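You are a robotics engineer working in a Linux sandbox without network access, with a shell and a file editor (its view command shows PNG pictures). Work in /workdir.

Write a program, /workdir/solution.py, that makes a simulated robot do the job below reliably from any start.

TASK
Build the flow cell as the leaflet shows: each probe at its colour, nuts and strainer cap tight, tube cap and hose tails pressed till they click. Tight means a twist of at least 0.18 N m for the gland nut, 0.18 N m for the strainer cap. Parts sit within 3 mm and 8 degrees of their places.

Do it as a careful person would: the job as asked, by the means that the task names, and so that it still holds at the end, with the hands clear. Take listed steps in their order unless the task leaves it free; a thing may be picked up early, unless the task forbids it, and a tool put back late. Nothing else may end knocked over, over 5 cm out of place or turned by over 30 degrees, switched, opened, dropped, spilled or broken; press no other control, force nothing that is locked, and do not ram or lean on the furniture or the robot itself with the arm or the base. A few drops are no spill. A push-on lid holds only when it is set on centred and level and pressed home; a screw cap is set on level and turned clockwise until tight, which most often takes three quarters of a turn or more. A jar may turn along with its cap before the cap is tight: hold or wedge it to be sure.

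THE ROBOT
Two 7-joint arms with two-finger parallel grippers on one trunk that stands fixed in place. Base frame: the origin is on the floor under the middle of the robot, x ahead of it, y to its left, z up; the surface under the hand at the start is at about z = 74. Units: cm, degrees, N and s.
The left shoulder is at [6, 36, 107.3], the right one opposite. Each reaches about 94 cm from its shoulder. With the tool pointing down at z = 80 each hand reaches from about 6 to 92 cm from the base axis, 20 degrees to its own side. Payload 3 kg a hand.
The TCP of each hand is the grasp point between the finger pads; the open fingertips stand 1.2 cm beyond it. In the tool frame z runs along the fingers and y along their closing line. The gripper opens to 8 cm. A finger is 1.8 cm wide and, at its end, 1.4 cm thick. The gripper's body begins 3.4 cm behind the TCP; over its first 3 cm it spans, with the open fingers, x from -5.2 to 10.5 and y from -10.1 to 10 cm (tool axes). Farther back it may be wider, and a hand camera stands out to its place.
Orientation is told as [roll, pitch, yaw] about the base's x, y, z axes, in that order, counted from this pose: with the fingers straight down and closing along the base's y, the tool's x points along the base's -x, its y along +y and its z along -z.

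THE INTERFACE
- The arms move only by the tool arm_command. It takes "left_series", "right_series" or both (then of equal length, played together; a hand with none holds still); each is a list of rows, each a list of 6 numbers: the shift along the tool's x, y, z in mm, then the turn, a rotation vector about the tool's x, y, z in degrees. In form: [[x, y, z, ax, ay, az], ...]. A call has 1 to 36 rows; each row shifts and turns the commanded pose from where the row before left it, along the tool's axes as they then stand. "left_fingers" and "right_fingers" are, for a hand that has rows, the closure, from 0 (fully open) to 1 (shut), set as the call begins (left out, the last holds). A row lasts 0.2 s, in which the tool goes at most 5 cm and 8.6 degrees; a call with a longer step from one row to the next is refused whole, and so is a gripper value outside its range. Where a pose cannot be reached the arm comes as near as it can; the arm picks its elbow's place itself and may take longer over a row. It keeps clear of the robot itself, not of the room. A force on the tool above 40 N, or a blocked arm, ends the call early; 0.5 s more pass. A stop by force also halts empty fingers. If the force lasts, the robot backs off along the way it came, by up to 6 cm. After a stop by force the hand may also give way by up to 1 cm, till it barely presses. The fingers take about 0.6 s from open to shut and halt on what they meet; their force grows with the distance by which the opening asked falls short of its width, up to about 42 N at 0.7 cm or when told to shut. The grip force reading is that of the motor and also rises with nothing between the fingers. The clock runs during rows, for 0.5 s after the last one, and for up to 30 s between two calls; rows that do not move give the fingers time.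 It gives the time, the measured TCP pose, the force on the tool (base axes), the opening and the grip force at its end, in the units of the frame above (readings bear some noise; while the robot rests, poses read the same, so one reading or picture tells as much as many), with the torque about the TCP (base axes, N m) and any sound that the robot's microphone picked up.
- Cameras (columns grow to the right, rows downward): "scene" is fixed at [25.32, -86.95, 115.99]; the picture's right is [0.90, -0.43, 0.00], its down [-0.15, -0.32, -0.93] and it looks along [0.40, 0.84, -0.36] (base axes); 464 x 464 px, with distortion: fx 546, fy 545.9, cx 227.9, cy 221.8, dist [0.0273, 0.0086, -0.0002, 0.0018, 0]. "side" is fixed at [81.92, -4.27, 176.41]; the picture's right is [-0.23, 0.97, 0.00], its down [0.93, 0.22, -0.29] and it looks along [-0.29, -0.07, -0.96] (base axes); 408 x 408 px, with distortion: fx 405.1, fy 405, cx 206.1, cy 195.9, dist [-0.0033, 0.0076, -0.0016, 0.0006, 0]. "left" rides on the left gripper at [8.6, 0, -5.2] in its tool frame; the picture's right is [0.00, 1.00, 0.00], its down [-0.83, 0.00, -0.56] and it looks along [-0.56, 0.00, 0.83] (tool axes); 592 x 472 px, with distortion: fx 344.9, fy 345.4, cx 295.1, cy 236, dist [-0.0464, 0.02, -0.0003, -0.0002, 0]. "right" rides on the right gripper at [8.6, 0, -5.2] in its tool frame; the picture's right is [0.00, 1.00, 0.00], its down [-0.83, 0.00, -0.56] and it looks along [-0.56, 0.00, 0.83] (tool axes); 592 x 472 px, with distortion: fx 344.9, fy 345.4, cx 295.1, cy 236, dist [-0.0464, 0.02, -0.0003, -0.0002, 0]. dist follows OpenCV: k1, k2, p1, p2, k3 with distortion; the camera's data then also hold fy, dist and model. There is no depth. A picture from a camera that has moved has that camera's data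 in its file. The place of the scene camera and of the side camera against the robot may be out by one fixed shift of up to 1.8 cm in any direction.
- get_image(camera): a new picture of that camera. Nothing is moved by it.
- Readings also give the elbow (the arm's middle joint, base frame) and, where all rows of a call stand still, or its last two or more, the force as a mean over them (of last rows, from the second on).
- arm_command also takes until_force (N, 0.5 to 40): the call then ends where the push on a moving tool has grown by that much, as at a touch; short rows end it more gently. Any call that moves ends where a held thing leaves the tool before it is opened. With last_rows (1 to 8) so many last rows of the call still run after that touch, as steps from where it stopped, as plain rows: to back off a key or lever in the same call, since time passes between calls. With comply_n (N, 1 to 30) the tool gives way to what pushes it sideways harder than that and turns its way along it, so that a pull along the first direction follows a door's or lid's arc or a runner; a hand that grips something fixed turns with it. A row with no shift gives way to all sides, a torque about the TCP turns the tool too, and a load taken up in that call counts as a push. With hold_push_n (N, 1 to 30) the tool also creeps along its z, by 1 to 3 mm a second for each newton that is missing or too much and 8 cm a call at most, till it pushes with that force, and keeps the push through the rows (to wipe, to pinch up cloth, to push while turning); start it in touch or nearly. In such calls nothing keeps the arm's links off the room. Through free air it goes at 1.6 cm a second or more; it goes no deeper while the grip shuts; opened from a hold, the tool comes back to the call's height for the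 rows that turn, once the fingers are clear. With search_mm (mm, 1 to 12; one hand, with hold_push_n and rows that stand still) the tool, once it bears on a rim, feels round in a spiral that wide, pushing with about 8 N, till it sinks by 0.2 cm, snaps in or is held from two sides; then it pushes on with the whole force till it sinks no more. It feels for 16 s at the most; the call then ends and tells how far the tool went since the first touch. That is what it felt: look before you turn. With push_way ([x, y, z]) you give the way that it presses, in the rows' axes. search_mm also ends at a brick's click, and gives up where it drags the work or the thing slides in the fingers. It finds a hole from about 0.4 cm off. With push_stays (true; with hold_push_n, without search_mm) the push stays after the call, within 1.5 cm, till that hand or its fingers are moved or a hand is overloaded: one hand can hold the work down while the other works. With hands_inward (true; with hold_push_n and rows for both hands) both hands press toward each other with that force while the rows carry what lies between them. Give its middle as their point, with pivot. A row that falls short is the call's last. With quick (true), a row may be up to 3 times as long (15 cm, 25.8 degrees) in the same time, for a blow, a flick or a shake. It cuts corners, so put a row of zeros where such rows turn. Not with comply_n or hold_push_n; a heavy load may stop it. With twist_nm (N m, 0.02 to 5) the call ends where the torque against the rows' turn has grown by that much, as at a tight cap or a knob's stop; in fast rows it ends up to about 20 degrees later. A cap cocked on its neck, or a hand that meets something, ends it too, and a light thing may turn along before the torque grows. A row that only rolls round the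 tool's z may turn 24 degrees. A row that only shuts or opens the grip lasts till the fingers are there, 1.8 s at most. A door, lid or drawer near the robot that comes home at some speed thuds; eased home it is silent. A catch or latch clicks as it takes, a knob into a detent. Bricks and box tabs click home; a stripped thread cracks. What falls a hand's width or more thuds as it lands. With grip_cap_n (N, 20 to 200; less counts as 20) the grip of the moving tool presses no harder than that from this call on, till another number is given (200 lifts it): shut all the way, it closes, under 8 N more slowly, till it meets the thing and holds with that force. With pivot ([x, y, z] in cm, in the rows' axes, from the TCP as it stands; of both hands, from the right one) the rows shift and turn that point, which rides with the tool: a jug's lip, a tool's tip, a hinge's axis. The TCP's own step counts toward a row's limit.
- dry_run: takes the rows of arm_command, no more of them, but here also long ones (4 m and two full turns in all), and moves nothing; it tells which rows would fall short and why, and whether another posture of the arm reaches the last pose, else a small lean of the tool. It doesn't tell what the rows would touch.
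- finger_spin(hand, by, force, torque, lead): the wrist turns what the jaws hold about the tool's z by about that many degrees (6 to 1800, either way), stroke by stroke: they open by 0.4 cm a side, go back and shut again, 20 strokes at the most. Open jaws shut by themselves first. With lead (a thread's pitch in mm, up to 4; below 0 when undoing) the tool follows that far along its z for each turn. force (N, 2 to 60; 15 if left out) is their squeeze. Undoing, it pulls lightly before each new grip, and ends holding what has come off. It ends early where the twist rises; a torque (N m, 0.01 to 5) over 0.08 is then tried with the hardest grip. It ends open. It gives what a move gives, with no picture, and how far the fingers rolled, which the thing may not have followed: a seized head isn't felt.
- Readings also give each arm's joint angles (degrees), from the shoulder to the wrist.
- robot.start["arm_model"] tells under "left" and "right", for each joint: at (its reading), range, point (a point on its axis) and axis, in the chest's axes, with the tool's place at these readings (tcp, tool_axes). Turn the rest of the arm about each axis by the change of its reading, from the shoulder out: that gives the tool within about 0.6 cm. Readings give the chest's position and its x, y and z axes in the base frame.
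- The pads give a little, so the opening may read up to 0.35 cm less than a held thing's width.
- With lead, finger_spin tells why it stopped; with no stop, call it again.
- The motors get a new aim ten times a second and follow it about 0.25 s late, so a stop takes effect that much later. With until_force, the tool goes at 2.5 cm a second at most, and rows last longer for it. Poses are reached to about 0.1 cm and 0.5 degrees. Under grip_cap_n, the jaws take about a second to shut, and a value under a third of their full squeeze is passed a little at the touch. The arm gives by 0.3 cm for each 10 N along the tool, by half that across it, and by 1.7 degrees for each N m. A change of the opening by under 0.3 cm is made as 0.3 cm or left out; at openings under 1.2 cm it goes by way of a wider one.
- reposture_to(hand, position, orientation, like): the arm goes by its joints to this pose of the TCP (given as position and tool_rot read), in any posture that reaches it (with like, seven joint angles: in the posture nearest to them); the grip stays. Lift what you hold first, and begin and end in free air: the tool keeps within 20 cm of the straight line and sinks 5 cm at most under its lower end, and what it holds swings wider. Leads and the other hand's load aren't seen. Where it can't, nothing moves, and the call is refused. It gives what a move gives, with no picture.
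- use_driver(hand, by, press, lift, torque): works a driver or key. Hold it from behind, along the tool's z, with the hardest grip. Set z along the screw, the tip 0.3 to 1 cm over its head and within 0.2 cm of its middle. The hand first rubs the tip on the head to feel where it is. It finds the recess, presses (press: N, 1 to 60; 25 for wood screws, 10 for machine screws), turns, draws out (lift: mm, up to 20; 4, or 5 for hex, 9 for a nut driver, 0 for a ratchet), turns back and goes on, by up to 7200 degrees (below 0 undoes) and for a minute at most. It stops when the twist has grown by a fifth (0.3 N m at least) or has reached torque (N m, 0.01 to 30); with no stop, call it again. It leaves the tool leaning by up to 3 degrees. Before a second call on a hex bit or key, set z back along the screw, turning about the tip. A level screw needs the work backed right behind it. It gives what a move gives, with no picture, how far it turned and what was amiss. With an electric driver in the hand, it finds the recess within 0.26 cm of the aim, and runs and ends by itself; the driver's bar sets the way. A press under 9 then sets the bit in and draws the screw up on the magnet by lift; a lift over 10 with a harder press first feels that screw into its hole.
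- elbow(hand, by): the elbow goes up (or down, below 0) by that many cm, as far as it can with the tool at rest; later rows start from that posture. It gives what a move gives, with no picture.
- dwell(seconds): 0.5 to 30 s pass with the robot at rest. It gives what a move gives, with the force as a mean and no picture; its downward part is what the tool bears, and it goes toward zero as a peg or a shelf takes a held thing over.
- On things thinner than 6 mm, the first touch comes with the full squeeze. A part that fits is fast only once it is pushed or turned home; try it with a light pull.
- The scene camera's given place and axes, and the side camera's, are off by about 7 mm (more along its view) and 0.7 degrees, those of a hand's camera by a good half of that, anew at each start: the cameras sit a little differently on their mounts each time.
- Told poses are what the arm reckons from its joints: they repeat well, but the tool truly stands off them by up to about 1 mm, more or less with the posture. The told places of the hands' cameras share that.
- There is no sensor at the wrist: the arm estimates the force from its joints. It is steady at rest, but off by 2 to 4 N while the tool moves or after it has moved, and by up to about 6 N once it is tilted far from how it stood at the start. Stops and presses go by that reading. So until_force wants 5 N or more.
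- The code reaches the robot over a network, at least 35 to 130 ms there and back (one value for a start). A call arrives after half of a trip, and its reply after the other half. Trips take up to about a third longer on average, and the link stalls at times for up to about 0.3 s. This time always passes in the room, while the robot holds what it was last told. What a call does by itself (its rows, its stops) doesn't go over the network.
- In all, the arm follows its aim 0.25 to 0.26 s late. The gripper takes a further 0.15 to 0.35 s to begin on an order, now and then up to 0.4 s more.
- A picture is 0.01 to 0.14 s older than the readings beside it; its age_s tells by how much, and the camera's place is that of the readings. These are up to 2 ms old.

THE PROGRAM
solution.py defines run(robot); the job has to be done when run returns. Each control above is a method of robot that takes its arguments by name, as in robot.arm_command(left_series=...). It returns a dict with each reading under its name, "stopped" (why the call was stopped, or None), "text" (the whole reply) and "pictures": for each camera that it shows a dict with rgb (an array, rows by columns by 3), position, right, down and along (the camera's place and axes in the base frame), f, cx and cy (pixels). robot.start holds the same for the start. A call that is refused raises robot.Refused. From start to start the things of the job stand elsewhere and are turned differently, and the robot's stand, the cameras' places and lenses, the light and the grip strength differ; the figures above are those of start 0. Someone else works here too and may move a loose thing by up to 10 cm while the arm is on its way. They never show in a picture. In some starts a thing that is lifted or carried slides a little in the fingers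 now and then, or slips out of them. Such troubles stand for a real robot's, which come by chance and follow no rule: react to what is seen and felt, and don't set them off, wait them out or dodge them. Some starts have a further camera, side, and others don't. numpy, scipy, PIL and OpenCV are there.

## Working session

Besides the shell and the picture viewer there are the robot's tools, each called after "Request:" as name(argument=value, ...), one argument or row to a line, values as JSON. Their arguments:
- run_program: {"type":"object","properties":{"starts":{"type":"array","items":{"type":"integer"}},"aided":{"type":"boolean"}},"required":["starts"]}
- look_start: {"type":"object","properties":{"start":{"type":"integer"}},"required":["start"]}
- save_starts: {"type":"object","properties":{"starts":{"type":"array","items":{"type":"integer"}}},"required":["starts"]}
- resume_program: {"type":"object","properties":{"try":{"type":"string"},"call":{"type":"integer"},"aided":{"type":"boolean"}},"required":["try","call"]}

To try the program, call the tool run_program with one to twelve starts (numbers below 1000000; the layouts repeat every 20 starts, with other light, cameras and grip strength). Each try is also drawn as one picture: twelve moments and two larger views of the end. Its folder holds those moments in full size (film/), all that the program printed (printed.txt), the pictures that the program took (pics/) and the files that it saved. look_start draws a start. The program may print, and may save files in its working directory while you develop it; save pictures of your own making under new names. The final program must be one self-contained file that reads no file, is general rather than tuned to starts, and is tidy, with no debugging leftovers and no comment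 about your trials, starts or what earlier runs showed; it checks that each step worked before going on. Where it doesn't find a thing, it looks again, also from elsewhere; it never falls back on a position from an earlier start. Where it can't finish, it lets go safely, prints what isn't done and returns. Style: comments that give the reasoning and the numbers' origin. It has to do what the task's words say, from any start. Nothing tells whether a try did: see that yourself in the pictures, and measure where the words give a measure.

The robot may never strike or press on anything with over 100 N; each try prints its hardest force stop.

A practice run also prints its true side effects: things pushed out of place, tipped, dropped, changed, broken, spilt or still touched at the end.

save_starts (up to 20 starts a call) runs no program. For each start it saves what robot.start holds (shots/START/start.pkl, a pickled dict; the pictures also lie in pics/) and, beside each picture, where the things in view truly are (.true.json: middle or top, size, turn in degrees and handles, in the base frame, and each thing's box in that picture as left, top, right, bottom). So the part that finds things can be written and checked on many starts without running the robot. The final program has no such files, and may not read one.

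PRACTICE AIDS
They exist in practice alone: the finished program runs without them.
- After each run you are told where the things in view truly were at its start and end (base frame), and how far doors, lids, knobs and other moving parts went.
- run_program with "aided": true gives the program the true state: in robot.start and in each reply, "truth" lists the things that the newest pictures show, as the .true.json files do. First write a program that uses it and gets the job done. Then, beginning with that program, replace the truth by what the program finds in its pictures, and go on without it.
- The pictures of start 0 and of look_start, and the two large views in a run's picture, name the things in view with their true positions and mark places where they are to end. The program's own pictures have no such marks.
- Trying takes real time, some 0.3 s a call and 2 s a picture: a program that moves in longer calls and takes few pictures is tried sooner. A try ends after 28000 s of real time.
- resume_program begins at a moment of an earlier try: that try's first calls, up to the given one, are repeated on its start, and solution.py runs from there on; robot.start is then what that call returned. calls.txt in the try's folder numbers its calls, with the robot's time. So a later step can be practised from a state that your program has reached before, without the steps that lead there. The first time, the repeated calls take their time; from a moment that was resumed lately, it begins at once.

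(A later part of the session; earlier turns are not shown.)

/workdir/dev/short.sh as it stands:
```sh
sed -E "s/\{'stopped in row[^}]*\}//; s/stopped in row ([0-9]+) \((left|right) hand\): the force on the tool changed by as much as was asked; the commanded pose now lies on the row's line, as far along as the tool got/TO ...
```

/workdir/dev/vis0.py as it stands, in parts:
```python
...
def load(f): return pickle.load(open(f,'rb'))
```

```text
truly, at the start (base frame, cm): flow cell block middle [65.6, -1.4, 76.9], turned -24.0 degrees; probe seal middle [64.9, 45.3, 74.8], turned -13.0 degrees; acidity probe middle [74.9, 28.7, 78.9], turned -93.0 degrees; probe seal middle [58.8, 21.4, 75.3], turned 80.0 degrees; oxygen probe middle [74.5, 21.7, 78.9], turned -93.0 degrees; probe seal middle [56.9, 31.8, 74.8], turned -92.0 degrees; conductivity probe middle [75.2, 35.7, 78.9], turned -93.0 degrees; strainer screen middle [58.5, -22.5, 76.7], turned -168.0 degrees; sight tube middle [75.0, -31.7, 79.3], turned -103.0 degrees; meter float middle [76.7, -21.9, 75.4], turned 21.0 degrees; gland nut middle [69.5, 35.1, 75.8], turned 102.0 degrees; gland nut middle [68.3, 29.0, 75.8], turned -93.0 degrees; gland nut middle [67.9, 22.0, 75.8], turned -93.0 degrees; strainer cap middle [68.9, -24.3, 76.1], turned -31.0 degrees; tube cap middle [64.2, -30.3, 75.2], turned 143.0 degrees; hose tail middle [63.8, -21.9, 76.7], turned -103.0 degrees
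truly, at the end (base frame, cm): flow cell block middle [65.6, -1.4, 76.9], turned -24.0 degrees; acidity probe middle [74.9, 28.7, 78.9], turned -93.0 degrees; probe seal middle [58.8, 21.4, 75.3], turned 80.0 degrees; oxygen probe middle [74.5, 21.7, 78.9], turned -93.0 degrees; conductivity probe middle [75.2, 35.7, 78.9], turned -93.0 degrees; strainer screen middle [58.5, -22.5, 76.7], turned -168.0 degrees; sight tube middle [75.0, -31.7, 79.3], turned -103.0 degrees; meter float middle [76.7, -21.9, 75.4], turned 21.0 degrees; gland nut middle [69.5, 35.1, 75.8], turned 102.0 degrees; gland nut middle [68.3, 29.0, 75.8], turned -93.0 degrees; gland nut middle [67.9, 22.0, 75.8], turned -93.0 degrees; strainer cap middle [68.9, -24.3, 76.1], turned -31.0 degrees; tube cap middle [64.2, -30.3, 75.2], turned 143.0 degrees; hose tail middle [53.0, -0.1, 78.2], turned -104.0 degrees; hose tail middle [52.7, -31.6, 74.9], turned 10.0 degrees; probe tray middle [68.3, 29.0, 75.3], turned -93.0 degrees
'snap'}
  back         t38 [ 0.17 -0.08 -1.29] [0.0, -0.3, -0.2] F [-4.2, -2.6, 11.5] T [0.21, -0.07, 0.11] gap 0.82 29.8  
  back         t39 [ 0.17 -0.08 -1.29] [0.0, -0.3, -0.2] F [-2.0, -0.8, 5.1] T [0.23, -0.12, 0.11] gap 0.82 29.9  
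  truth [('hose tail', [53.0, -0.1, 78.2], 0)]
axes [[-0.   -0.71 -0.71]
 [-1.    0.    0.  ]
 [ 0.    0.71 -0.71]] [[-0.    0.71 -0.71]
 [ 1.    0.   -0.  ]
 [ 0.   -0.71 -0.71]]
ho right       t51 [-0.08 -0.   -0.05] [0.4, -44.7, 89.5] F [-0.3, 1.6, 1.9] T [0.03, 0.22, -0.11] gap 1.73 0.1  
[140.9, -24.7, -105.0, 132.5, 41.7, 21.7, -97.0]
ho left 14     t56 [ 0.03 -0.07 -0.02] [-0.2, -45.0, -89.7] F [-1.5, 2.2, -0.2] T [-0.19, -0.12, 0.12] gap 3.01 0.2  
[-0.07 -0.07 -0.1 ] [-0.7, 2.2, 0.9] [48.9, -9.3, -28.2, 134.0, 52.4, 49.7, -103.2]
ho left 8      t58 [ 0.04  0.02 -0.04] [-0.2, -45.0, -89.7] F [-2.4, 3.2, -0.1] T [-0.25, -0.22, 0.26] gap 3.01 0.1  
[-0.07 -0.04 -0.1 ] [-1.1, 1.7, 0.3] [51.4, -2.1, -26.0, 132.8, 61.3, 45.6, -108.3]
ho left 5      t59 [ 0.08 -0.06 -0.11] [-0.2, -45.0, -89.6] F [-1.5, 3.1, 0.3] T [-0.15, 0.0, 0.21] gap 3.01 0.1  
[-0.07 -0.05 -0.1 ] [-1.0, 1.7, 0.4] [52.4, 2.0, -24.6, 131.4, 66.0, 44.1, -110.8]
ho left 3.5    t60 [ 0.06 -0.   -0.05] [-0.2, -45.0, -89.7] F [-1.2, 3.3, -1.1] T [-0.36, -0.08, 0.18] gap 3.01 0.1  
[-0.07 -0.05 -0.1 ] [-1.4, 1.7, 0.2] [52.7, 3.9, -23.8, 130.7, 68.2, 43.4, -112.0]
ho left 2.8    t62 [ 0.05 -0.06 -0.03] [-0.2, -45.0, -89.7] F [-0.7, 3.7, 0.2] T [-0.3, -0.03, 0.15] gap 3.01 0.1  
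[-0.08 -0.04 -0.1 ] [-1.1, 1.8, 0.1] [52.8, 4.9, -23.4, 130.3, 69.2, 43.1, -112.5]
ho left 2.2    t63 [ 0.03 -0.02 -0.07] [-0.2, -45.0, -89.7] F [-1.3, 4.6, 0.8] T [-0.22, 0.0, 0.14] gap 3.01 0.2  
[-0.07 -0.08 -0.11] [-1.3, 1.1, -0.1] [52.9, 5.7, -23.1, 129.9, 70.1, 42.8, -113.0]
ff right       t69 [ 0.    0.04 -0.04] [11.1, -89.7, 78.6] F [-1.0, 1.5, 0.5] T [-0.02, 0.35, -0.44] gap 1.73 0.1  
[126.4, -81.0, -96.2, 134.3, 48.6, 14.1, -137.3]
ff left 8      t71 [ 0.03 -0.06 -0.04] [28.5, -89.7, -118.5] F [-2.5, 6.4, 2.0] T [0.24, 0.17, 0.45] gap 3.01 0.0  
[ 0.01  0.03 -0.04] [42.7, 18.9, -33.7, 135.4, 104.1, 93.7, -150.1]
ff left 5      t72 [-0.01 -0.04 -0.03] [30.4, -89.8, -120.4] F [-2.7, 3.7, 0.9] T [0.09, 0.07, 0.47] gap 3.01 0.0  
[ 0.    0.04 -0.04] [44.3, 19.3, -31.3, 134.3, 107.3, 91.2, -149.7]
ff left 3      t73 [ 0.07 -0.06 -0.05] [25.6, -89.8, -115.6] F [-3.2, 5.9, 1.6] T [0.15, 0.24, 0.54] gap 3.01 0.0  
[ 0.    0.03 -0.04] [45.3, 19.9, -29.8, 133.2, 109.4, 89.6, -149.3]

start 47: the program ran to its end; ended at 183 s after 109 calls; force stops 0; side effects: none; picture: runs/007_start47/film.png
truly, at the start (base frame, cm): flow cell block middle [59.9, 6.8, 76.9], turned 170.0 degrees; probe seal middle [50.1, 25.6, 75.3], turned 158.0 degrees; acidity probe middle [66.3, 32.4, 78.9], turned -94.0 degrees; probe seal middle [73.3, 39.0, 74.8], turned 41.0 degrees; oxygen probe middle [65.8, 25.4, 78.9], turned -94.0 degrees; probe seal middle [55.6, 34.7, 75.3], turned -36.0 degrees; conductivity probe middle [66.9, 39.4, 78.9], turned -94.0 degrees; strainer screen middle [54.0, -26.4, 77.2], turned 103.0 degrees; sight tube middle [69.8, -24.0, 79.3], turned -94.0 degrees; meter float middle [63.8, -14.0, 75.4], turned -168.0 degrees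; gland nut middle [60.3, 39.9, 75.8], turned -94.0 degrees; gland nut middle [59.7, 32.9, 75.8], turned -94.0 degrees; gland nut middle [60.7, 24.6, 75.8], turned 12.0 degrees; strainer cap middle [68.3, -18.7, 76.1], turned -52.0 degrees; tube cap middle [60.8, -26.4, 75.2], turned 179.0 degrees; hose tail middle [49.0, -16.0, 74.9], turned 164.0 degrees
truly, at the end (base frame, cm): 
grip acidity probe t8 [-0.01 -0.03  0.  ] [0.0, 0.1, 40.0] F [0.0, 0.6, 0.9] T [0.01, 0.06, -0.05] gap 1.5 18.2  
   drop acidity probe thud
grip gland nut t26 [-0.02  0.03 -0.06] [0.1, 0.0, -40.1] F [-0.7, -0.6, 1.2] T [0.09, -0.14, 0.04] gap 3.14 18.5  
   drop gland nut thud
   resync [ 0.02 -0.1  -0.08]
grip oxygen probe t42 [-0.02  0.1   0.08] [-0.1, 0.1, 0.1] F [0.1, -0.4, 1.4] T [0.01, 0.0, 0.0] gap 1.49 18.5  
   drop oxygen probe None
   resync [0.06 0.11 0.07]
grip gland nut t57 [-0.09  0.   -0.04] [-0.1, -0.1, -0.3] F [1.2, -0.5, 1.5] T [-0.06, 0.05, 0.1] gap 3.14 17.8  
   drop gland nut thud
   resync [-0.14  0.01 -0.06]
grip probe seal t72 [0.05 0.02 0.03] [0.0, -0.1, 0.0] F [-0.2, -1.1, 0.9] T [0.14, -0.03, 0.01] gap 0.0 3.0  
   drop probe seal None
   resync [ 0.05 -0.13  0.08]
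grip sight tube t98 [ 0.01  0.07 -0.02] [0.1, 0.1, -20.1] F [0.2, 0.2, 1.8] T [-0.1, 0.01, -0.03] gap 1.93 17.9  
   drop sight tube thud
   resync [-0.03  0.01 -0.14]
grip strainer screen t115 [-0.02  0.08  0.  ] [-0.2, -0.2, 0.1] F [1.7, -0.5, 0.5] T [-0.02, 0.01, 0.08] gap 1.75 18.5  
   drop strainer screen None
   resync [ 0.14  0.11 -0.12]
grip strainer cap t132 [ 0.02 -0.15  0.01] [0.2, 1.5, 0.0] F [0.8, -0.4, 1.8] T [-0.09, -0.06, 0.06] gap 3.34 18.1  
   drop strainer cap None
grip tube cap  t146 [-0.03 -0.11  0.02] [-0.1, -0.1, 0.0] F [-0.6, -0.5, 1.4] T [0.05, -0.11, 0.15] gap 2.64 17.2  
   drop tube cap None
grip meter float t162 [-0.03 -0.07  0.01] [0.1, -0.1, 0.1] F [1.3, 0.8, -0.3] T [-0.09, 0.09, 0.08] gap 1.02 18.2  
   drop meter float thud

start 48: the program ran to its end; ended at 201 s after 129 calls; force stops 0; side effects: none; picture: runs/007_start48/film.png
truly, at the start (base frame, cm): flow cell block middle [59.5, -4.6, 76.9], turned -143.0 degrees; probe seal middle [56.7, 28.1, 75.3], turned 74.0 degrees; acidity probe middle [67.5, 22.7, 78.9], turned -93.0 degrees; probe seal middle [51.8, 27.3, 75.3], turned 137.0 degrees; oxygen probe middle [67.2, 15.7, 78.9], turned -93.0 degrees; probe seal middle [56.2, 31.8, 75.3], turned 40.0 degrees; conductivity probe middle [67.9, 29.7, 78.9], turned -93.0 degrees; strainer screen middle [69.1, -32.8, 77.2], turned 81.0 degrees; sight tube middle [66.3, -36.7, 79.3], turned -97.0 degrees; meter float middle [51.0, -31.5, 75.4], turned -74.0 degrees; gland nut middle [61.3, 30.1, 75.8], turned -93.0 degrees; gland nut middle [60.9, 23.1, 75.8], turned -93.0 degrees; gland nut middle [59.3, 13.1, 75.8], turned 25.0 degrees; strainer cap middle [60.9, -29.0, 76.1], turned -17.0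 degrees; tube cap middle [57.6, -40.2, 75.2], turned -131.0 degrees; hose tail middle [52.5, -23.8, 75.5], turned -45.0 degrees
truly, at the end (base frame, cm): flow cell block middle [59.5, -4.6, 76.9], turned -143.0 degrees; probe seal middle [54.4, 31.2, 75.4], turned -87.0 degrees; acidity probe middle [53.3, 38.4, 75.0], turned 79.0 degrees; probe seal middle [51.8, 27.3, 75.3], turned 137.0 degrees; oxygen probe middle [58.8, 41.6, 75.0], turned -88.0 degrees; probe seal middle [56.2, 31.8, 75.3], turned 40.0 degrees; conductivity probe middle [67.9, 29.7, 78.9], turned -93.0 degrees; strainer screen middle [63.5, -28.1, 75.4], turned -5.0 degrees; sight tube middle [66.8, -34.1, 75.8], turned -94.0 degrees; meter float middle [54.2, -37.5, 75.5], turned 125.0 degrees; gland nut middle [58.1, 46.5, 75.6], turned -13.0 degrees; gland nut middle [53.8, 13.4, 76.1], turned -103.0 degrees; gland nut middle [59.3, 13.1, 75.8], turned 25.0 degrees; strainer cap middle [54.6, -37.4, 76.1], turned -163.0 degrees; tube cap middle [57.1, -50.1, 74.7], turned -77.0 degrees; hose tail middle [52.5, -23.8, 75.5], turned -48.0 degrees
grip acidity probe t7 [-0.04  0.   -0.03] [-0.1, 0.0, 40.1] F [-1.1, 0.3, 1.0] T [0.1, -0.13, 0.07] gap 1.48 20.0  
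   drop acidity probe None
grip gland nut t26 [-0.05 -0.02 -0.05] [0.1, 0.0, 39.8] F [-0.3, 0.6, 0.4] T [0.12, -0.05, -0.05] gap 3.08 19.4  
   drop gland nut None
grip oxygen probe t43 [-0.07 -0.14 -0.01] [0.0, -0.1, -0.1] F [-0.1, 0.2, 1.0] T [0.12, -0.02, 0.12] gap 1.48 20.1  
   drop oxygen probe None
grip gland nut t57 [-0.07 -0.05 -0.08] [0.1, 0.0, 0.0] F [-0.6, -1.1, 2.0] T [0.23, -0.16, -0.04] gap 3.15 19.9  
   drop gland nut None
   resync [-0.02 -0.08 -0.09]
grip probe seal t74 [-0.08  0.01  0.01] [0.0, -0.1, 60.0] F [0.2, -0.3, 0.3] T [0.07, -0.05, 0.13] gap 1.63 19.4  
   drop probe seal thud
grip sight tube t110 [ 0.   -0.03 -0.01] [0.1, 0.0, -0.1] F [-1.3, 0.6, 0.0] T [0.07, 0.03, 0.09] gap 1.98 19.7  
   drop sight tube thud
grip strainer screen t126 [-0.03 -0.03  0.04] [0.1, 0.2, -0.2] F [-0.6, -0.2, -0.5] T [-0.12, -0.02, 0.08] gap 0.0 24.3  
   drop strainer screen None
   resync [-0.08 -0.12  0.15]
grip strainer cap t143 [ 0.06  0.24 -0.12] [0.0, -0.1, -0.1] F [-0.1, 0.3, -0.1] T [-0.07, -0.04, 0.15] gap 3.31 19.3  
   drop strainer cap None
   resync [0.31 0.17 0.08]
grip tube cap  t159 [ 0.03 -0.06 -0.02] [0.4, 1.9, 0.2] F [-0.8, 0.0, 0.4] T [-0.08, -0.03, 0.26] gap 2.58 19.1  
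   drop tube cap thud
grip meter float t174 [-0.02 -0.04 -0.03] [-0.1, -0.1, -0.1] F [-0.9, -0.2, -0.3] T [0.06, -0.16, 0.16] gap 1.03 18.3  
   drop meter float None

start 49: the program ran to its end; ended at 200 s after 127 calls; force stops 1, the hardest at 40 N; side effects: none; picture: runs/007_start49/film.png
truly, at the start (base frame, cm): flow cell block middle [58.0, 7.6, 76.9], turned 50.0 degrees; probe seal middle [61.7, 25.0, 74.8], turned -96.0 degrees; acidity probe middle [68.1, 38.0, 78.9], turned -90.0 degrees; probe seal middle [73.4, 26.7, 74.8], turned 72.0 degrees; oxygen probe middle [68.1, 31.0, 78.9], turned -90.0 degrees; probe seal middle [55.8, 37.3, 75.3], turned 146.0 degrees; conductivity probe middle [68.1, 45.0, 78.9], turned -90.0 degrees; strainer screen middle [61.4, -16.5, 77.2], turned 28.0 degrees; sight tube middle [70.0, -24.5, 79.3], turned -81.0 degrees; meter float middle [64.8, -26.4, 75.4], turned 178.0 degrees; gland nut middle [63.8, 43.1, 75.8], turned 86.0 degrees; gland nut middle [63.6, 36.0, 75.8], turned -155.0 degrees; gland nut middle [61.5, 31.0, 75.8], turned -90.0 degrees; strainer cap middle [60.4, -21.2, 76.1], turned -161.0 degrees; tube cap middle [65.1, -30.8, 75.2], turned 40.0 degrees; hose tail middle [53.7, -18.4, 75.4], turned 26.0 degrees
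truly, at the end (base frame, cm): flow cell block middle [58.0, 7.6, 76.9], turned 50.0 degrees; probe seal middle [67.5, 27.2, 75.4], turned 92.0 degrees; acidity probe middle [41.0, 28.5, 75.0], turned -83.0 degrees; probe seal middle [73.4, 26.7, 74.8], turned 72.0 degrees; oxygen probe middle [47.7, 32.0, 75.2], turned -91.0 degrees; probe seal middle [55.8, 37.3, 75.3], turned 146.0 degrees; conductivity probe middle [68.1, 45.0, 78.9], turned -90.0 degrees; strainer screen middle [61.1, -12.8, 75.7], turned -1.0 degrees; sight tube middle [62.9, -18.9, 75.5], turned -94.0 degrees; meter float middle [58.5, -22.2, 75.1], turned -142.0 degrees; gland nut middle [57.7, 34.9, 76.1], turned -122.0 degrees; gland nut middle [79.8, 20.6, 75.5], turned -171.0 degrees; gland nut middle [61.5, 31.0, 75.8], turned -90.0 degrees; strainer cap middle [61.8, -59.7, 75.7], turned -46.0 degrees; tube cap middle [61.9, -31.1, 75.2], turned 79.0 degrees; hose tail middle [53.8, -18.4, 75.4], turned 26.0 degrees
grip acidity probe t10 [0.01 0.02 0.04] [0.0, 0.2, 59.8] F [1.6, -0.1, 0.0] T [-0.07, -0.14, 0.16] gap 1.48 18.6  
   drop acidity probe None
grip gland nut t24 [-0.02 -0.02 -0.01] [0.0, 0.0, -20.1] F [0.0, 0.6, 0.4] T [-0.24, -0.08, 0.07] gap 3.08 20.8  
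   drop gland nut None
grip oxygen probe t42 [ 0.05 -0.03  0.02] [0.0, 0.1, 0.1] F [0.6, 1.2, 0.5] T [-0.34, -0.08, -0.03] gap 1.48 17.5  
   drop oxygen probe None
grip gland nut t54 [ 0.05 -0.02 -0.02] [0.1, -0.1, 20.0] F [1.5, -0.6, -1.0] T [-0.08, -0.21, 0.23] gap 3.15 20.2  
   drop gland nut None
grip probe seal t69 [ 0.02 -0.49  0.68] [-1.3, -0.5, -0.2] F [-1.2, -4.4, 15.0] T [-0.7, -0.06, -0.26] gap 1.63 15.2  {'stops so far': '1, the hardest at 40 N'}
   drop probe seal None
grip sight tube t109 [ 0.02 -0.01 -0.13] [-0.1, 0.0, -0.2] F [0.1, -0.8, -1.5] T [0.24, 0.09, 0.0] gap 1.98 17.4  {'stops so far': '1, the hardest at 40 N'}
   drop sight tube None
   resync [ 0.04  0.03 -0.12]
grip strainer screen t127 [-0.06 -0.08  0.04] [0.1, -0.2, 39.9] F [1.0, 0.7, 0.6] T [0.03, 0.25, 0.01] gap 0.0 7.7  {'stops so far': '1, the hardest at 40 N'}
   drop strainer screen None
grip strainer cap t141 [-0.05 -0.06  0.51] [0.6, -0.1, -0.3] F [-2.9, -1.7, 9.1] T [0.38, 0.08, -0.02] gap 3.31 20.8  {'stops so far': '1, the hardest at 40 N'}
   drop strainer cap None
grip tube cap  t155 [-0.13  0.    0.01] [0.2, 0.2, -40.3] F [0.2, 0.2, -1.2] T [0.0, 0.04, -0.06] gap 2.58 20.4  {'stops so far': '1, the hardest at 40 N'}
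   drop tube cap None
grip meter float t170 [-0.06 -0.02  0.02] [0.1, 0.2, -0.4] F [0.8, -0.5, 0.0] T [0.08, 0.08, 0.0] gap 0.99 20.7  {'stops so far': '1, the hardest at 40 N'}
   drop meter float thud

start 50: the program ran to its end; ended at 190 s after 109 calls; force stops 1, the hardest at 40 N; side effects: none; picture: runs/007_start50/film.png
truly, at the start (base frame, cm): flow cell block middle [59.0, 8.5, 76.9], turned 25.0 degrees; probe seal middle [55.1, 42.3, 75.3], turned 11.0 degrees; acidity probe middle [67.9, 36.9, 78.9], turned -90.0 degrees; probe seal middle [52.6, 35.2, 75.3], turned -2.0 degrees; oxygen probe middle [67.8, 29.9, 78.9], turned -90.0 degrees; probe seal middle [55.8, 47.3, 75.3], turned -14.0 degrees; conductivity probe middle [67.9, 43.9, 78.9], turned -90.0 degrees; strainer screen middle [72.2, -28.3, 76.7], turned -65.0 degrees; sight tube middle [65.5, -17.9, 79.3], turned -90.0 degrees; meter float middle [65.5, -23.0, 75.4], turned 76.0 degrees; gland nut middle [63.9, 41.1, 75.8], turned -91.0 degrees; gland nut middle [57.0, 37.8, 75.8], turned -148.0 degrees; gland nut middle [62.8, 28.4, 75.8], turned 89.0 degrees; strainer cap middle [59.3, -9.8, 76.1], turned -48.0 degrees; tube cap middle [56.9, -27.6, 75.2], turned -24.0 degrees; hose tail middle [52.2, -11.0, 76.7], turned -90.0 degrees
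truly, at the end (base frame, cm): 
   resync [-0.01 -0.12 -0.05]
grip acidity probe t10 [-0.02  0.04 -0.04] [0.1, 0.1, -60.0] F [1.0, 0.8, 0.4] T [0.13, 0.07, -0.13] gap 1.47 17.7  
   drop acidity probe thud
grip gland nut t27 [-0.03  0.02  0.01] [0.3, 0.3, 80.3] F [0.6, 0.9, 0.8] T [0.15, -0.03, -0.08] gap 3.12 17.4  
   drop gland nut None
grip oxygen probe t46 [-0.01  0.13 -0.01] [-0.3, 0.3, -0.1] F [0.7, 0.0, 0.6] T [0.23, -0.1, -0.06] gap 1.5 17.6  
   drop oxygen probe None
   resync [0.04 0.12 0.02]
grip gland nut t63 [ 0.11 -0.01  0.05] [-0.1, 0.2, -20.0] F [0.4, 0.5, 0.2] T [0.36, -0.03, -0.06] gap 0.0 32.1  
   drop gland nut None
grip probe seal t79 [ 0.02 -0.02  0.04] [0.3, -0.3, 20.2] F [-0.3, -0.3, 0.9] T [0.3, 0.04, -0.31] gap 1.65 17.1  
   drop probe seal None
   resync [ 0.1  -0.07  0.06]
grip sight tube t108 [-0.08  0.02 -0.16] [0.0, 0.1, -0.1] F [-0.8, 0.6, -1.0] T [-0.21, -0.12, -0.07] gap 2.01 17.5  
   drop sight tube None
grip strainer screen t122 [ 0.02  0.03 -0.13] [0.2, -0.2, 0.3] F [-0.6, 0.0, 0.2] T [-0.22, -0.15, 0.04] gap 1.8 17.9  
   drop strainer screen None
grip strainer cap t138 [ 0.03 -0.01  0.02] [-0.1, 0.1, 0.1] F [-1.2, 0.2, 0.1] T [-0.27, -0.15, 0.1] gap 3.3 17.1  
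   drop strainer cap None
grip tube cap  t154 [ 0.06 -0.2   0.25] [-0.2, 0.1, -0.2] F [-1.2, -1.0, 7.1] T [-0.44, -0.16, 0.03] gap 2.64 16.9  {'stops so far': '1, the hardest at 40 N'}
   drop tube cap None
grip meter float t169 [-0.02 -0.13 -0.03] [0.2, 0.0, 0.1] F [-0.6, 0.0, -1.3] T [-0.04, -0.16, -0.12] gap 1.02 22.9  {'stops so far': '1, the hardest at 40 N'}
   drop meter float None
```

```bash
cd /workdir; for s in 41 43 46 55; do echo == $s; sh dev/short.sh runs/007_start$s/printed.txt | grep -v -E "^    |^ho|^ff|^\[| \[" | cut -c1-200|head -3; sh dev/short.sh runs/007_start$s/printed.txt | grep -E "^(grip| down| search| push| back| truth)" | cut -c1-190; done
```

```text
== 41
grip seal t24 [ 0.06 -0.01 -0.02] [0.0, -0.5, 0.1] F [-0.1, 1.0, 0.1] T [-0.3, 0.02, -0.04] gap 1.67 18.0 
 down t33 [ 0.14 -0.03 -0.07] [-0.1, -0.1, 0.1] F [-0.2, 0.3, 0.5] T [-0.07, 0.05, 0.16] gap 1.67 18.1 TOUCH6 
 search t37 [-0.18 0.03 -0.67] [0.0, -0.1, 0.1] F [1.4, -0.9, 1.3] T [-0.24, 0.05, -0.09] gap 1.65 17.5 stopped in row 3 (left hand): it sank and bears again, or is held from two sides; the 
 truth [('probe seal', [66.1, 9.3, 79.9], 0)]
grip probe t45 [ 0.03 0.06 -0.04] [0.0, -0.2, -40.1] F [0.5, 0.7, 0.4] T [-0.23, 0.13, -0.12] gap 1.5 38.0 
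 down t59 [-0.03 0.01 -4.23] [0.1, 0.0, 0.1] F [0.5, 0.4, 1.8] T [-0.03, 0.03, 0.09] gap 1.5 37.9 TOUCH33 
 truth [('probe seal', [66.1, 9.3, 79.9], 0), ('conductivity probe', [66.1, 9.3, 80.9], 0)]
grip nut t67 [-0.08 -0.05 -0.02] [0.1, -0.1, -0.3] F [0.8, 1.5, 0.8] T [-0.33, 0.15, 0.15] gap 3.08 38.2 
 down t82 [-0.2 0.01 -5.78] [-0.1, 0.3, -0.2] F [0.7, -0.6, 2.1] T [0.12, 0.21, -0.01] gap 3.08 37.8 TOUCH33 
== 43
grip seal t25 [ 0.58 -0.08 1.88] [0.2, -7.9, 0.2] F [-2.0, 1.3, 32.2] T [0.4, -1.15, -0.18] gap 0.0 14.9 
 down t33 [-0.02 -0.01 -0.71] [0.2, 0.0, 0.0] F [-0.6, -0.6, 1.9] T [0.19, 0.06, 0.02] gap 0.0 14.5 
 truth []
grip probe t42 [0.06 0.01 0.1 ] [0.0, 0.2, -60.1] F [0.2, -0.7, 0.3] T [0.2, 0.09, -0.1] gap 1.48 37.5 
 down t55 [ 0.08 0.05 -4.58] [0.1, 0.0, -0.4] F [-0.3, -0.7, 0.8] T [0.44, 0.06, 0.01] gap 1.48 36.8 
 truth [('conductivity probe', [70.8, 0.0, 80.2], 0)]
grip nut t64 [0.08 0.05 0.08] [0.1, 0.0, -0.1] F [-0.1, 2.1, -0.4] T [-0.22, 0.0, -0.07] gap 3.04 37.0 
 down t74 [ 0.09 0.01 -2.21] [-0.1, 0.1, -0.1] F [1.5, 0.2, 0.7] T [0.21, 0.11, -0.13] gap 0.0 28.6 TOUCH17 
== 46
grip tail t23 [ 0.15 -0.06 -0.02] [2.4, -6.7, -20.1] F [0.4, -2.5, 0.9] T [0.21, 0.12, 0.17] gap 0.84 31.8 
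 down t31 [ 0.34 -0.05 -0.13] [-0.2, -0.1, -0.1] F [-2.2, -1.6, -2.8] T [0.06, -0.06, 0.14] gap 0.84 31.6 TOUCH8 
 search t42 [ 0.54 -0.04 -1.16] [-0.8, -1.2, -1.2] F [0.0, -5.7, 0.0] T [0.53, -0.09, 0.2] gap 0.84 32.3 stopped in row 3 (right hand): it sank and bears again, or is held from two sides; th
 push t44 [ 0.54 -0.04 -1.16] [-0.7, -1.3, -1.2] F [-0.5, -5.5, 1.7] T [0.51, -0.04, 0.19] gap 0.84 32.3 
 push t44 [ 0.54 -0.04 -1.17] [-0.7, -1.2, -1.2] F [-2.0, -6.3, 5.3] T [0.5, 0.02, 0.21] gap 0.84 31.7 
 push t46 [ 0.54 -0.04 -1.19] [-0.8, -1.2, -1.2] F [-2.7, -6.5, 6.7] T [0.48, 0.03, 0.21] gap 0.84 31.8 
 push t47 [ 0.54 -0.04 -1.21] [-0.8, -1.1, -1.2] F [-3.6, -6.9, 8.8] T [0.45, 0.09, 0.22] gap 0.84 32.4 
 push t48 [ 0.56 -0.05 -1.23] [-0.8, -1.1, -1.2] F [-4.3, -7.3, 10.6] T [0.46, 0.09, 0.21] gap 0.84 32.0 
 push t49 [ 0.57 -0.06 -1.25] [-0.7, -1.0, -1.2] F [-6.6, -6.5, 12.8] T [0.46, 0.16, 0.21] gap 0.84 32.5 
 push t50 [ 0.57 -0.05 -1.25] [-0.8, -1.1, -1.2] F [-6.5, -7.9, 15.2] T [0.41, 0.16, 0.2] gap 0.84 32.0 
 push t51 [ 0.57 -0.05 -1.25] [-0.7, -1.1, -1.2] F [-9.0, -7.5, 17.3] T [0.43, 0.15, 0.21] gap 0.84 32.0 
 push t52 [ 0.57 -0.05 -1.25] [-0.7, -1.1, -1.1] F [-9.9, -7.8, 19.3] T [0.41, 0.18, 0.2] gap 0.84 32.1 
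 push t53 [ 0.58 -0.05 -1.25] [-0.7, -1.1, -1.1] F [-10.9, -8.5, 21.4] T [0.43, 0.15, 0.21] gap 0.84 32.1 
 push t54 [ 0.58 -0.05 -1.25] [-0.7, -1.2, -1.1] F [-11.9, -8.9, 23.3] T [0.42, 0.15, 0.23] gap 0.84 32.3 
 push t55 [ 0.58 -0.05 -1.25] [-0.7, -1.2, -1.1] F [-13.8, -9.8, 27.2] T [0.4, 0.18, 0.22] gap 0.84 31.8 
 push t56 [ 0.58 -0.05 -1.25] [-0.7, -1.2, -1.1] F [-14.7, -10.3, 29.1] T [0.41, 0.18, 0.21] gap 0.84 32.3 
 push t57 [ 0.58 -0.05 -1.25] [-0.7, -1.3, -1.1] F [-15.6, -10.7, 31.1] T [0.4, 0.18, 0.24] gap 0.84 32.2 
 back t58 [ 0.58 -0.05 -1.25] [-0.7, -1.3, -1.1] F [-13.1, -9.4, 25.2] T [0.4, 0.13, 0.23] gap 0.84 32.2 
 back t59 [ 0.58 -0.05 -1.25] [-0.7, -1.3, -1.1] F [-10.6, -8.4, 19.6] T [0.45, 0.13, 0.23] gap 0.84 32.2 
 truth [('hose tail', [66.4, -9.0, 78.3], 0)]
== 55
grip tail t21 [ 0.03 -0.14 -0.04] [0.1, -1.0, 0.0] F [-0.7, -1.5, 1.8] T [0.36, -0.12, 0.02] gap 0.83 29.9 
 down t30 [ 0.2 -0.04 -1.13] [-0.1, -0.2, -0.2] F [-0.8, -0.5, 2.9] T [0.17, -0.03, 0.09] gap 0.82 29.7 TOUCH11 
 push t31 [ 0.21 -0.04 -1.13] [-0.1, -0.2, -0.2] F [-1.0, -0.7, 4.8] T [0.15, -0.05, 0.09] gap 0.82 29.4 
 push t32 [ 0.21 -0.03 -1.14] [-0.1, -0.2, -0.2] F [-1.7, -1.2, 6.9] T [0.17, -0.02, 0.07] gap 0.82 30.3 
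 push t33 [ 0.21 -0.03 -1.14] [-0.1, -0.2, -0.2] F [-2.6, -1.8, 9.2] T [0.12, 0.01, 0.07] gap 0.82 30.2 
 push t34 [ 0.22 -0.03 -1.15] [-0.1, -0.2, -0.2] F [-3.6, -2.9, 13.4] T [0.15, 0.05, 0.17] gap 0.82 30.4 
 push t35 [ 0.22 -0.03 -1.16] [0.0, -0.3, -0.2] F [-3.1, -2.0, 15.1] T [0.18, 0.05, 0.18] gap 0.82 30.7 
 push t36 [ 0.22 -0.03 -1.17] [0.0, -0.3, -0.2] F [-3.5, -2.4, 16.8] T [0.16, 0.06, 0.17] gap 0.82 29.7 
 push t37 [ 0.17 -0.07 -1.29] [0.0, -0.3, -0.2] F [-6.8, -4.7, 18.3] T [0.19, -0.04, 0.11] gap 0.83 29.7 {'heard': 'snap'}
 back t38 [ 0.17 -0.08 -1.29] [0.0, -0.3, -0.2] F [-4.2, -2.6, 11.5] T [0.21, -0.07, 0.11] gap 0.82 29.8 
 back t39 [ 0.17 -0.08 -1.29] [0.0, -0.3, -0.2] F [-2.0, -0.8, 5.1] T [0.23, -0.12, 0.11] gap 0.82 29.9 
 truth [('hose tail', [53.0, -0.1, 78.2], 0)]
```

```bash
cd /workdir; head -c 2500 runs/007_start46/calls.txt; echo; sh dev/short.sh runs/007_start46/printed.txt | head -5 | cut -c1-300; echo; sh dev/short.sh runs/007_start42/printed.txt | head -9 | cut -c1-330; python3 - <<'E'
import pickle
for f in ['007_start46/right_c2','007_start46/right_c3','007_start46/tail_hover','007_start43/left_c1','007_start43/left_c2','007_start43/left_c3','007_start43/nut_hover','007_start42/cap_hover']:
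    d=pickle.load(open(f'runs/{f}.pkl','rb')); h='left' if '43' in f else 'right'; print(f); print(d['last']['text'][:200].replace('\n',' | '),'...'); print({k:v for k,v in d['last'].items() if k not in('truth','text') and (k.startswith(h) or not k.startswith(('left','right','chest')))})
E
```

```text
1 2.2 s arm_command
2 4.4 s arm_command
3 4.5 s get_image
4 6.9 s arm_command
5 7.0 s get_image
6 9.3 s arm_command
7 9.6 s get_image
8 13.6 s arm_command
9 13.7 s get_image
10 19.0 s arm_command
11 20.2 s arm_command
12 21.5 s arm_command
13 22.7 s arm_command
14 24.5 s arm_command
15 25.8 s arm_command
16 27.4 s arm_command
17 27.5 s get_image
18 28.7 s arm_command
19 31.0 s arm_command
20 31.2 s get_image
21 42.5 s arm_command
22 43.5 s arm_command
23 44.5 s arm_command
24 45.5 s arm_command
25 46.6 s arm_command
26 47.6 s arm_command
27 48.6 s arm_command
28 49.6 s arm_command
29 50.6 s arm_command
30 51.7 s arm_command
31 52.7 s arm_command
32 53.7 s arm_command
33 54.7 s arm_command
34 55.8 s arm_command
35 56.8 s arm_command
36 57.8 s arm_command
37 58.8 s arm_command
38 61.0 s arm_command
39 62.4 s arm_command
40 62.5 s get_image
41 63.8 s arm_command
42 67.3 s arm_command
43 71.1 s arm_command
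44 72.5 s arm_command
45 76.5 s arm_command
46 77.5 s arm_command
47 77.7 s get_image
48 79.7 s arm_command
49 79.8 s get_image
50 81.5 s arm_command
51 81.6 s get_image
52 82.8 s arm_command
53 82.9 s get_image
54 83.9 s arm_command
55 84.1 s get_image
56 85.1 s arm_command
57 85.3 s get_image
58 85.5 s get_image
59 85.6 s get_image
60 87.6 s arm_command
61 90.2 s arm_command
62 92.4 s arm_command
63 94.4 s arm_command
64 95.8 s arm_command
65 97.0 s arm_command
66 97.2 s get_image

calib right [70.29 3.17 -1.57 0.52 0.13 -0.32 0. 0. -0. ]
 resync [-2. -6.37 0. ]
grip tail t23 [ 0.15 -0.06 -0.02] [2.4, -6.7, -20.1] F [0.4, -2.5, 0.9] T [0.21, 0.12, 0.17] gap 0.84 31.8 
 down t31 [ 0.34 -0.05 -0.13] [-0.2, -0.1, -0.1] F [-2.2, -1.6, -2.8] T [0.06, -0.06, 0.14] gap 0.84 31.6 TOUCH8 
 search t42 [ 0.54 -0.04 -1.16] [-0.8, -1.2, -1.2] F [0.0, -5.7, 0.0] T [0.53, -0.09, 0.2] gap 0.84 32.3 stopped in row 3 (right hand): it sank and bears again, or is held from two sides; the commanded pose is now the measured one {'the right tool went since the first touch': [0.23, 0.01, -1.04], 's

calib right [57.65 -5.42 2.98 -0.4 -0.23 -0.04 -0. -0.01 0. ]
 resync [-0.08 -0.13 -0.06]
grip screen t24 [-0.02 0.01 0.07] [0.0, -0.2, 39.9] F [1.7, 0.2, -0.3] T [-0.22, 0.19, -0.13] gap 1.74 18.9 
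 down t37 [ 0.07 -0.01 -3.76] [-0.1, 0.1, -0.2] F [0.8, -0.6, 0.6] T [-0.08, 0.25, -0.17] gap 1.74 19.3 TOUCH30 
 truth [('strainer screen', [69.3, -8.4, 78.5], 0)]
grip cap t45 [-0.02 0. 0.01] [-0.1, 0.1, -0.2] F [3.9, -0.3, 0.5] T [-0.08, 0.51, -0.14] gap 0.0 38.2 
 down t56 [ 0.09 0.04 -2.07] [-0.1, 0.1, -0.2] F [2.3, 0.4, -0.2] T [-0.19, 0.35, 0.09] gap 0.0 37.9 TOUCH20 
 grip t63 [0.01 0.02 0.02] [0.3, 0.3, -124.9] F [2.6, -0.3, 0.6] T [-0.06, 0.13, -0.11] gap 1.62 48.9 
 turn 244 t66 [-0. 0.01 -0.08] [0.4, -0.2, -35.2] F [3.6, 1.2, 3.9] T [-0.25, 0.28, -0.07] gap 1.62 49.0 
007_start46/right_c2
time_s: 9.3 | left_position: [42.09, 47.92, 100.0] | left_tool_rot: [0.1, 0.0, 0.0] | left_ft_force: [0.3, -0.7, 0.3] | left_ft_torque: [0.09, 0.16, -0.04] | left_finger_gap: 8.02 | left_finger_force: 0.1 | left_jo ...
{'stopped': None, 'time_s': 9.3, 'right_position': [67.78, -2.47, 97.31], 'right_tool_rot': [-7.5, 16.0, 98.1], 'right_ft_force': [-3.0, -2.1, 0.6], 'right_ft_torque': [0.08, -0.36, 0.07], 'right_finger_gap': 8.02, 'right_finger_force': 0.1, 'right_joint angles': [19.5, 33.7, 16.4, 86.8, -29.9, 63.9, -51.6], 'right_elbow': [28.02, -25.69, 129.21], "right joints allow a turn about the tool's z of": [180.0, -170.0]}
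007_start46/right_c3
time_s: 13.6 | left_position: [42.11, 47.92, 99.99] | left_tool_rot: [0.1, 0.1, 0.0] | left_ft_force: [0.4, -0.7, 0.1] | left_ft_torque: [0.15, 0.15, 0.0] | left_finger_gap: 8.02 | left_finger_force: 0.0 | left_joi ...
{'stopped': None, 'time_s': 13.6, 'right_position': [66.01, -2.26, 96.98], 'right_tool_rot': [3.6, -1.3, -30.1], 'right_ft_force': [-0.2, -1.5, -1.0], 'right_ft_torque': [0.31, -0.12, 0.18], 'right_finger_gap': 8.02, 'right_finger_force': 0.1, 'right_joint angles': [26.6, 28.0, 3.0, 95.5, -0.9, 52.8, 59.8], 'right_elbow': [25.59, -25.71, 131.32], "right joints allow a turn about the tool's z of": [70.0, -290.0]}
007_start46/tail_hover
time_s: 27.4 | left_position: [42.09, 47.93, 100.0] | left_tool_rot: [0.1, 0.0, 0.0] | left_ft_force: [-0.2, 0.3, -0.4] | left_ft_torque: [0.05, 0.06, 0.01] | left_finger_gap: 8.02 | left_finger_force: 0.1 | left_j ...
{'stopped': None, 'time_s': 27.4, 'right_position': [66.57, -8.9, 82.67], 'right_tool_rot': [-0.2, -0.1, -0.1], 'right_ft_force': [-1.9, -2.7, -0.5], 'right_ft_torque': [0.13, 0.05, 0.1], 'right_finger_gap': 0.84, 'right_finger_force': 32.1, 'right_joint angles': [20.5, 38.5, 4.0, 100.6, -4.1, 41.0, 26.9], 'right_elbow': [30.31, -26.28, 126.89], "right joints allow a turn about the tool's z of": [120.0, -260.0]}
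007_start43/left_c1
time_s: 7.8 | left_position: [61.45, 3.26, 95.2] | left_tool_rot: [3.5, -8.2, -45.3] | left_ft_force: [-0.2, 0.9, 0.1] | left_ft_torque: [0.21, 0.1, -0.1] | left_finger_gap: 8.01 | left_finger_force: 0.0 | left_joi ...
{'stopped': None, 'time_s': 7.8, 'left_position': [61.45, 3.26, 95.2], 'left_tool_rot': [3.5, -8.2, -45.3], 'left_ft_force': [-0.2, 0.9, 0.1], 'left_ft_torque': [0.21, 0.1, -0.1], 'left_finger_gap': 8.01, 'left_finger_force': 0.0, 'left_joint angles': [13.9, 21.1, 17.8, 112.0, -11.9, 39.5, -6.4], 'left_elbow': [23.6, 29.1, 133.9], "left joints allow a turn about the tool's z of": [230.0, -140.0]}
007_start43/left_c2
time_s: 10.1 | left_position: [65.06, -1.33, 96.24] | left_tool_rot: [4.7, 15.8, -98.5] | left_ft_force: [-1.0, 0.6, -0.8] | left_ft_torque: [0.1, -0.07, -0.19] | left_finger_gap: 8.01 | left_finger_force: 0.1 | le ...
{'stopped': None, 'time_s': 10.1, 'left_position': [65.06, -1.33, 96.24], 'left_tool_rot': [4.7, 15.8, -98.5], 'left_ft_force': [-1.0, 0.6, -0.8], 'left_ft_torque': [0.1, -0.07, -0.19], 'left_finger_gap': 8.01, 'left_finger_force': 0.1, 'left_joint angles': [20.7, 36.1, 20.0, 84.4, -30.2, 68.0, -48.5], 'left_elbow': [28.29, 24.52, 128.19], "left joints allow a turn about the tool's z of": [170.0, -180.0]}
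007_start43/left_c3
time_s: 14.2 | left_position: [63.3, -1.61, 95.97] | left_tool_rot: [-2.5, 1.1, 29.9] | left_ft_force: [0.2, 1.6, 0.7] | left_ft_torque: [0.04, 0.08, -0.19] | left_finger_gap: 8.01 | left_finger_force: 0.0 | left_j ...
{'stopped': None, 'time_s': 14.2, 'left_position': [63.3, -1.61, 95.97], 'left_tool_rot': [-2.5, 1.1, 29.9], 'left_ft_force': [0.2, 1.6, 0.7], 'left_ft_torque': [0.04, 0.08, -0.19], 'left_finger_gap': 8.01, 'left_finger_force': 0.0, 'left_joint angles': [27.7, 29.3, 6.1, 94.6, -1.1, 54.5, 63.5], 'left_elbow': [25.58, 24.71, 130.91], "left joints allow a turn about the tool's z of": [300.0, -60.0]}
007_start43/nut_hover
time_s: 68.6 | left_position: [70.89, 0.11, 89.6] | left_tool_rot: [-0.1, 0.1, -0.1] | left_ft_force: [0.9, 1.6, 0.3] | left_ft_torque: [0.04, 0.05, -0.16] | left_finger_gap: 0.0 | left_finger_force: 29.3 | left_jo ...
{'stopped': None, 'time_s': 68.6, 'left_position': [70.89, 0.11, 89.6], 'left_tool_rot': [-0.1, 0.1, -0.1], 'left_ft_force': [0.9, 1.6, 0.3], 'left_ft_torque': [0.04, 0.05, -0.16], 'left_finger_gap': 0.0, 'left_finger_force': 29.3, 'left_joint angles': [24.0, 45.9, 6.9, 76.0, -5.6, 58.5, 31.6], 'left_elbow': [31.51, 23.59, 123.4], "left joints allow a turn about the tool's z of": [260.0, -100.0]}
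007_start42/cap_hover
time_s: 50.0 | left_position: [42.07, 47.97, 100.0] | left_tool_rot: [0.0, 0.0, 0.0] | left_ft_force: [1.1, 0.2, 0.9] | left_ft_torque: [0.03, 0.19, 0.13] | left_finger_gap: 8.0 | left_finger_force: 0.1 | left_join ...
{'stopped': None, 'time_s': 50.0, 'right_position': [69.39, -8.34, 85.99], 'right_tool_rot': [-0.1, 0.1, -0.2], 'right_ft_force': [2.4, -0.8, -1.0], 'right_ft_torque': [-0.18, 0.25, -0.1], 'right_finger_gap': 0.0, 'right_finger_force': 37.6, 'right_joint angles': [20.5, 39.5, 3.6, 92.9, -3.1, 47.9, 25.6], 'right_elbow': [30.6, -26.19, 126.49], "right joints allow a turn about the tool's z of": [120.0, -260.0]}
```

```bash
cd /workdir; python3 - <<'E'
import pickle
for f in ['007_start46/right_c0','007_start43/left_c0']:
    d=pickle.load(open(f'runs/{f}.pkl','rb')); h='left' if '43' in f else 'right'; print(f); print(d['last']['text'])
E
python3 dev/mont.py runs/007_start46/ho2.2.pkl runs/007_start46/ho5.pkl runs/007_start46/ho_r.pkl runs/007_start46/ho_s.pkl runs/007_start55/ho_s.pkl runs/007_start55/ff_s.pkl -s 0.9 -c 3 -g 1.3
```

```text
007_start46/right_c0
time_s: 4.4
left_position: [42.09, 47.94, 100.0]
left_tool_rot: [0.0, 0.0, 0.0]
left_ft_force: [-1.3, 0.6, 0.0]
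left_ft_torque: [-0.07, 0.07, -0.07]
left_finger_gap: 8.02
left_finger_force: 0.0
left_joint angles: [-7.3, -24.3, -11.3, 154.6, -6.2, 49.5, -13.6]
left_elbow: [0.2, 36.9, 139.41]
right_position: [71.62, -3.37, 99.42]
right_tool_rot: [0.0, 17.7, -0.1]
right_ft_force: [-1.4, -2.5, -0.8]
right_ft_torque: [0.34, -0.09, 0.0]
right_finger_gap: 8.02
right_finger_force: 0.1
right_joint angles: [21.7, 63.3, 8.4, 28.3, 0.4, 104.6, 26.7]
right_elbow: [35.21, -23.1, 114.19]
right hand out of reach, approached as far as the arm can: row 5 (row 5: the arm is stretched; short by 3.1 cm and 3.0 degrees)
right joints allow a turn about the tool's z of: [90.0, -240.0]
chest position: [-0.01, 0.0, 107.31]
chest axes: [[1.0, 0.0, 0.0], [0.0, 1.0, 0.0], [0.0, 0.0, 1.0]]
007_start43/left_c0
time_s: 5.1
left_position: [68.91, -0.48, 98.13]
left_tool_rot: [0.0, 20.5, -0.1]
left_ft_force: [1.0, 2.4, -1.0]
left_ft_torque: [-0.09, 0.26, 0.02]
left_finger_gap: 8.01
left_finger_force: 0.0
left_joint angles: [24.3, 67.3, 11.7, 23.0, -0.6, 107.9, 30.4]
left_elbow: [34.72, 21.2, 112.0]
left hand out of reach, approached as far as the arm can: row 8 (row 8: the arm is stretched; short by 3.0 cm and 2.0 degrees)
right_position: [41.95, -48.01, 100.03]
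right_tool_rot: [0.0, 0.0, -0.1]
right_ft_force: [0.2, -0.7, 1.3]
right_ft_torque: [0.19, -0.04, -0.06]
right_finger_gap: 8.01
right_finger_force: 0.1
right_joint angles: [-2.0, -25.1, -16.8, 154.6, -9.2, 49.9, -11.2]
right_elbow: [-0.32, -38.21, 139.3]
left joints allow a turn about the tool's z of: [240.0, -90.0]
chest position: [-0.01, 0.0, 107.3]
chest axes: [[1.0, 0.0, 0.0001], [0.0, 1.0, 0.0], [-0.0001, 0.0, 1.0]]
```

View /workdir/v/m.png

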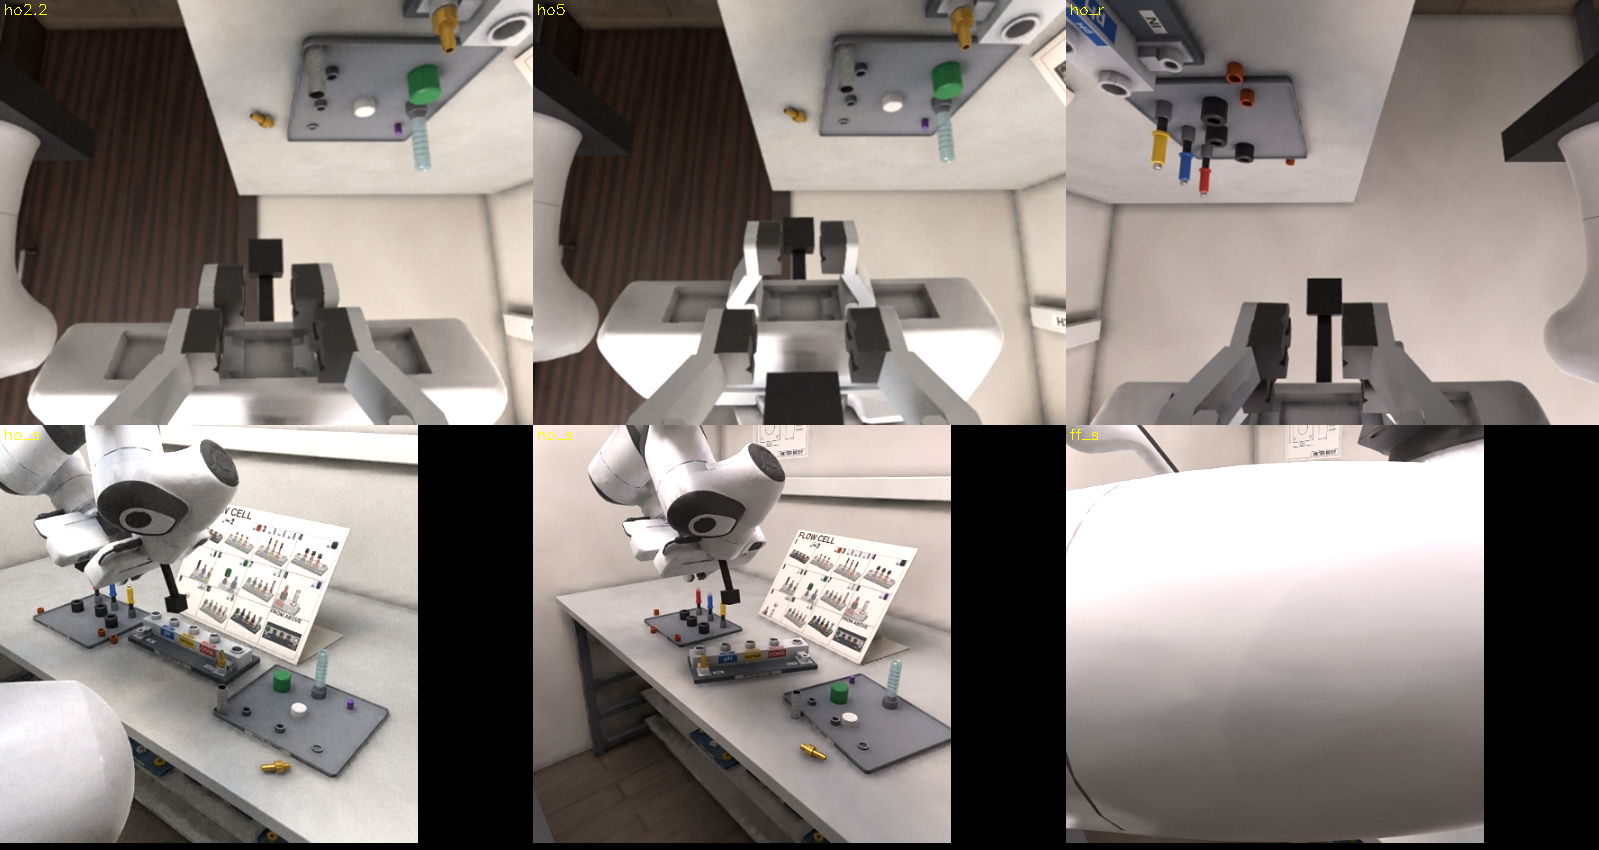

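```bash
cd /workdir
python3 dev/mont.py runs/007_start48/right_s1.pkl runs/007_start49/right_s2.pkl runs/007_start50/right_s1.pkl runs/007_start47/right_s1.pkl runs/007_start49/left_s1.pkl runs/007_start50/left_s1.pkl -r -s 1.0 -c 3 -g 1.2; ls runs/007_start4[789] runs/007_start50 | grep _p | tr '\n' ' '
```

```text
left_p1.pkl left_p10.pkl left_p11.pkl left_p2.pkl left_p4.pkl right_p13.pkl right_p14.pkl right_p7.pkl right_p8.pkl right_p9.pkl left_p1.pkl left_p10.pkl left_p11.pkl left_p2.pkl left_p4.pkl right_p13.pkl right_p7.pkl right_p8.pkl right_p9.pkl 
```

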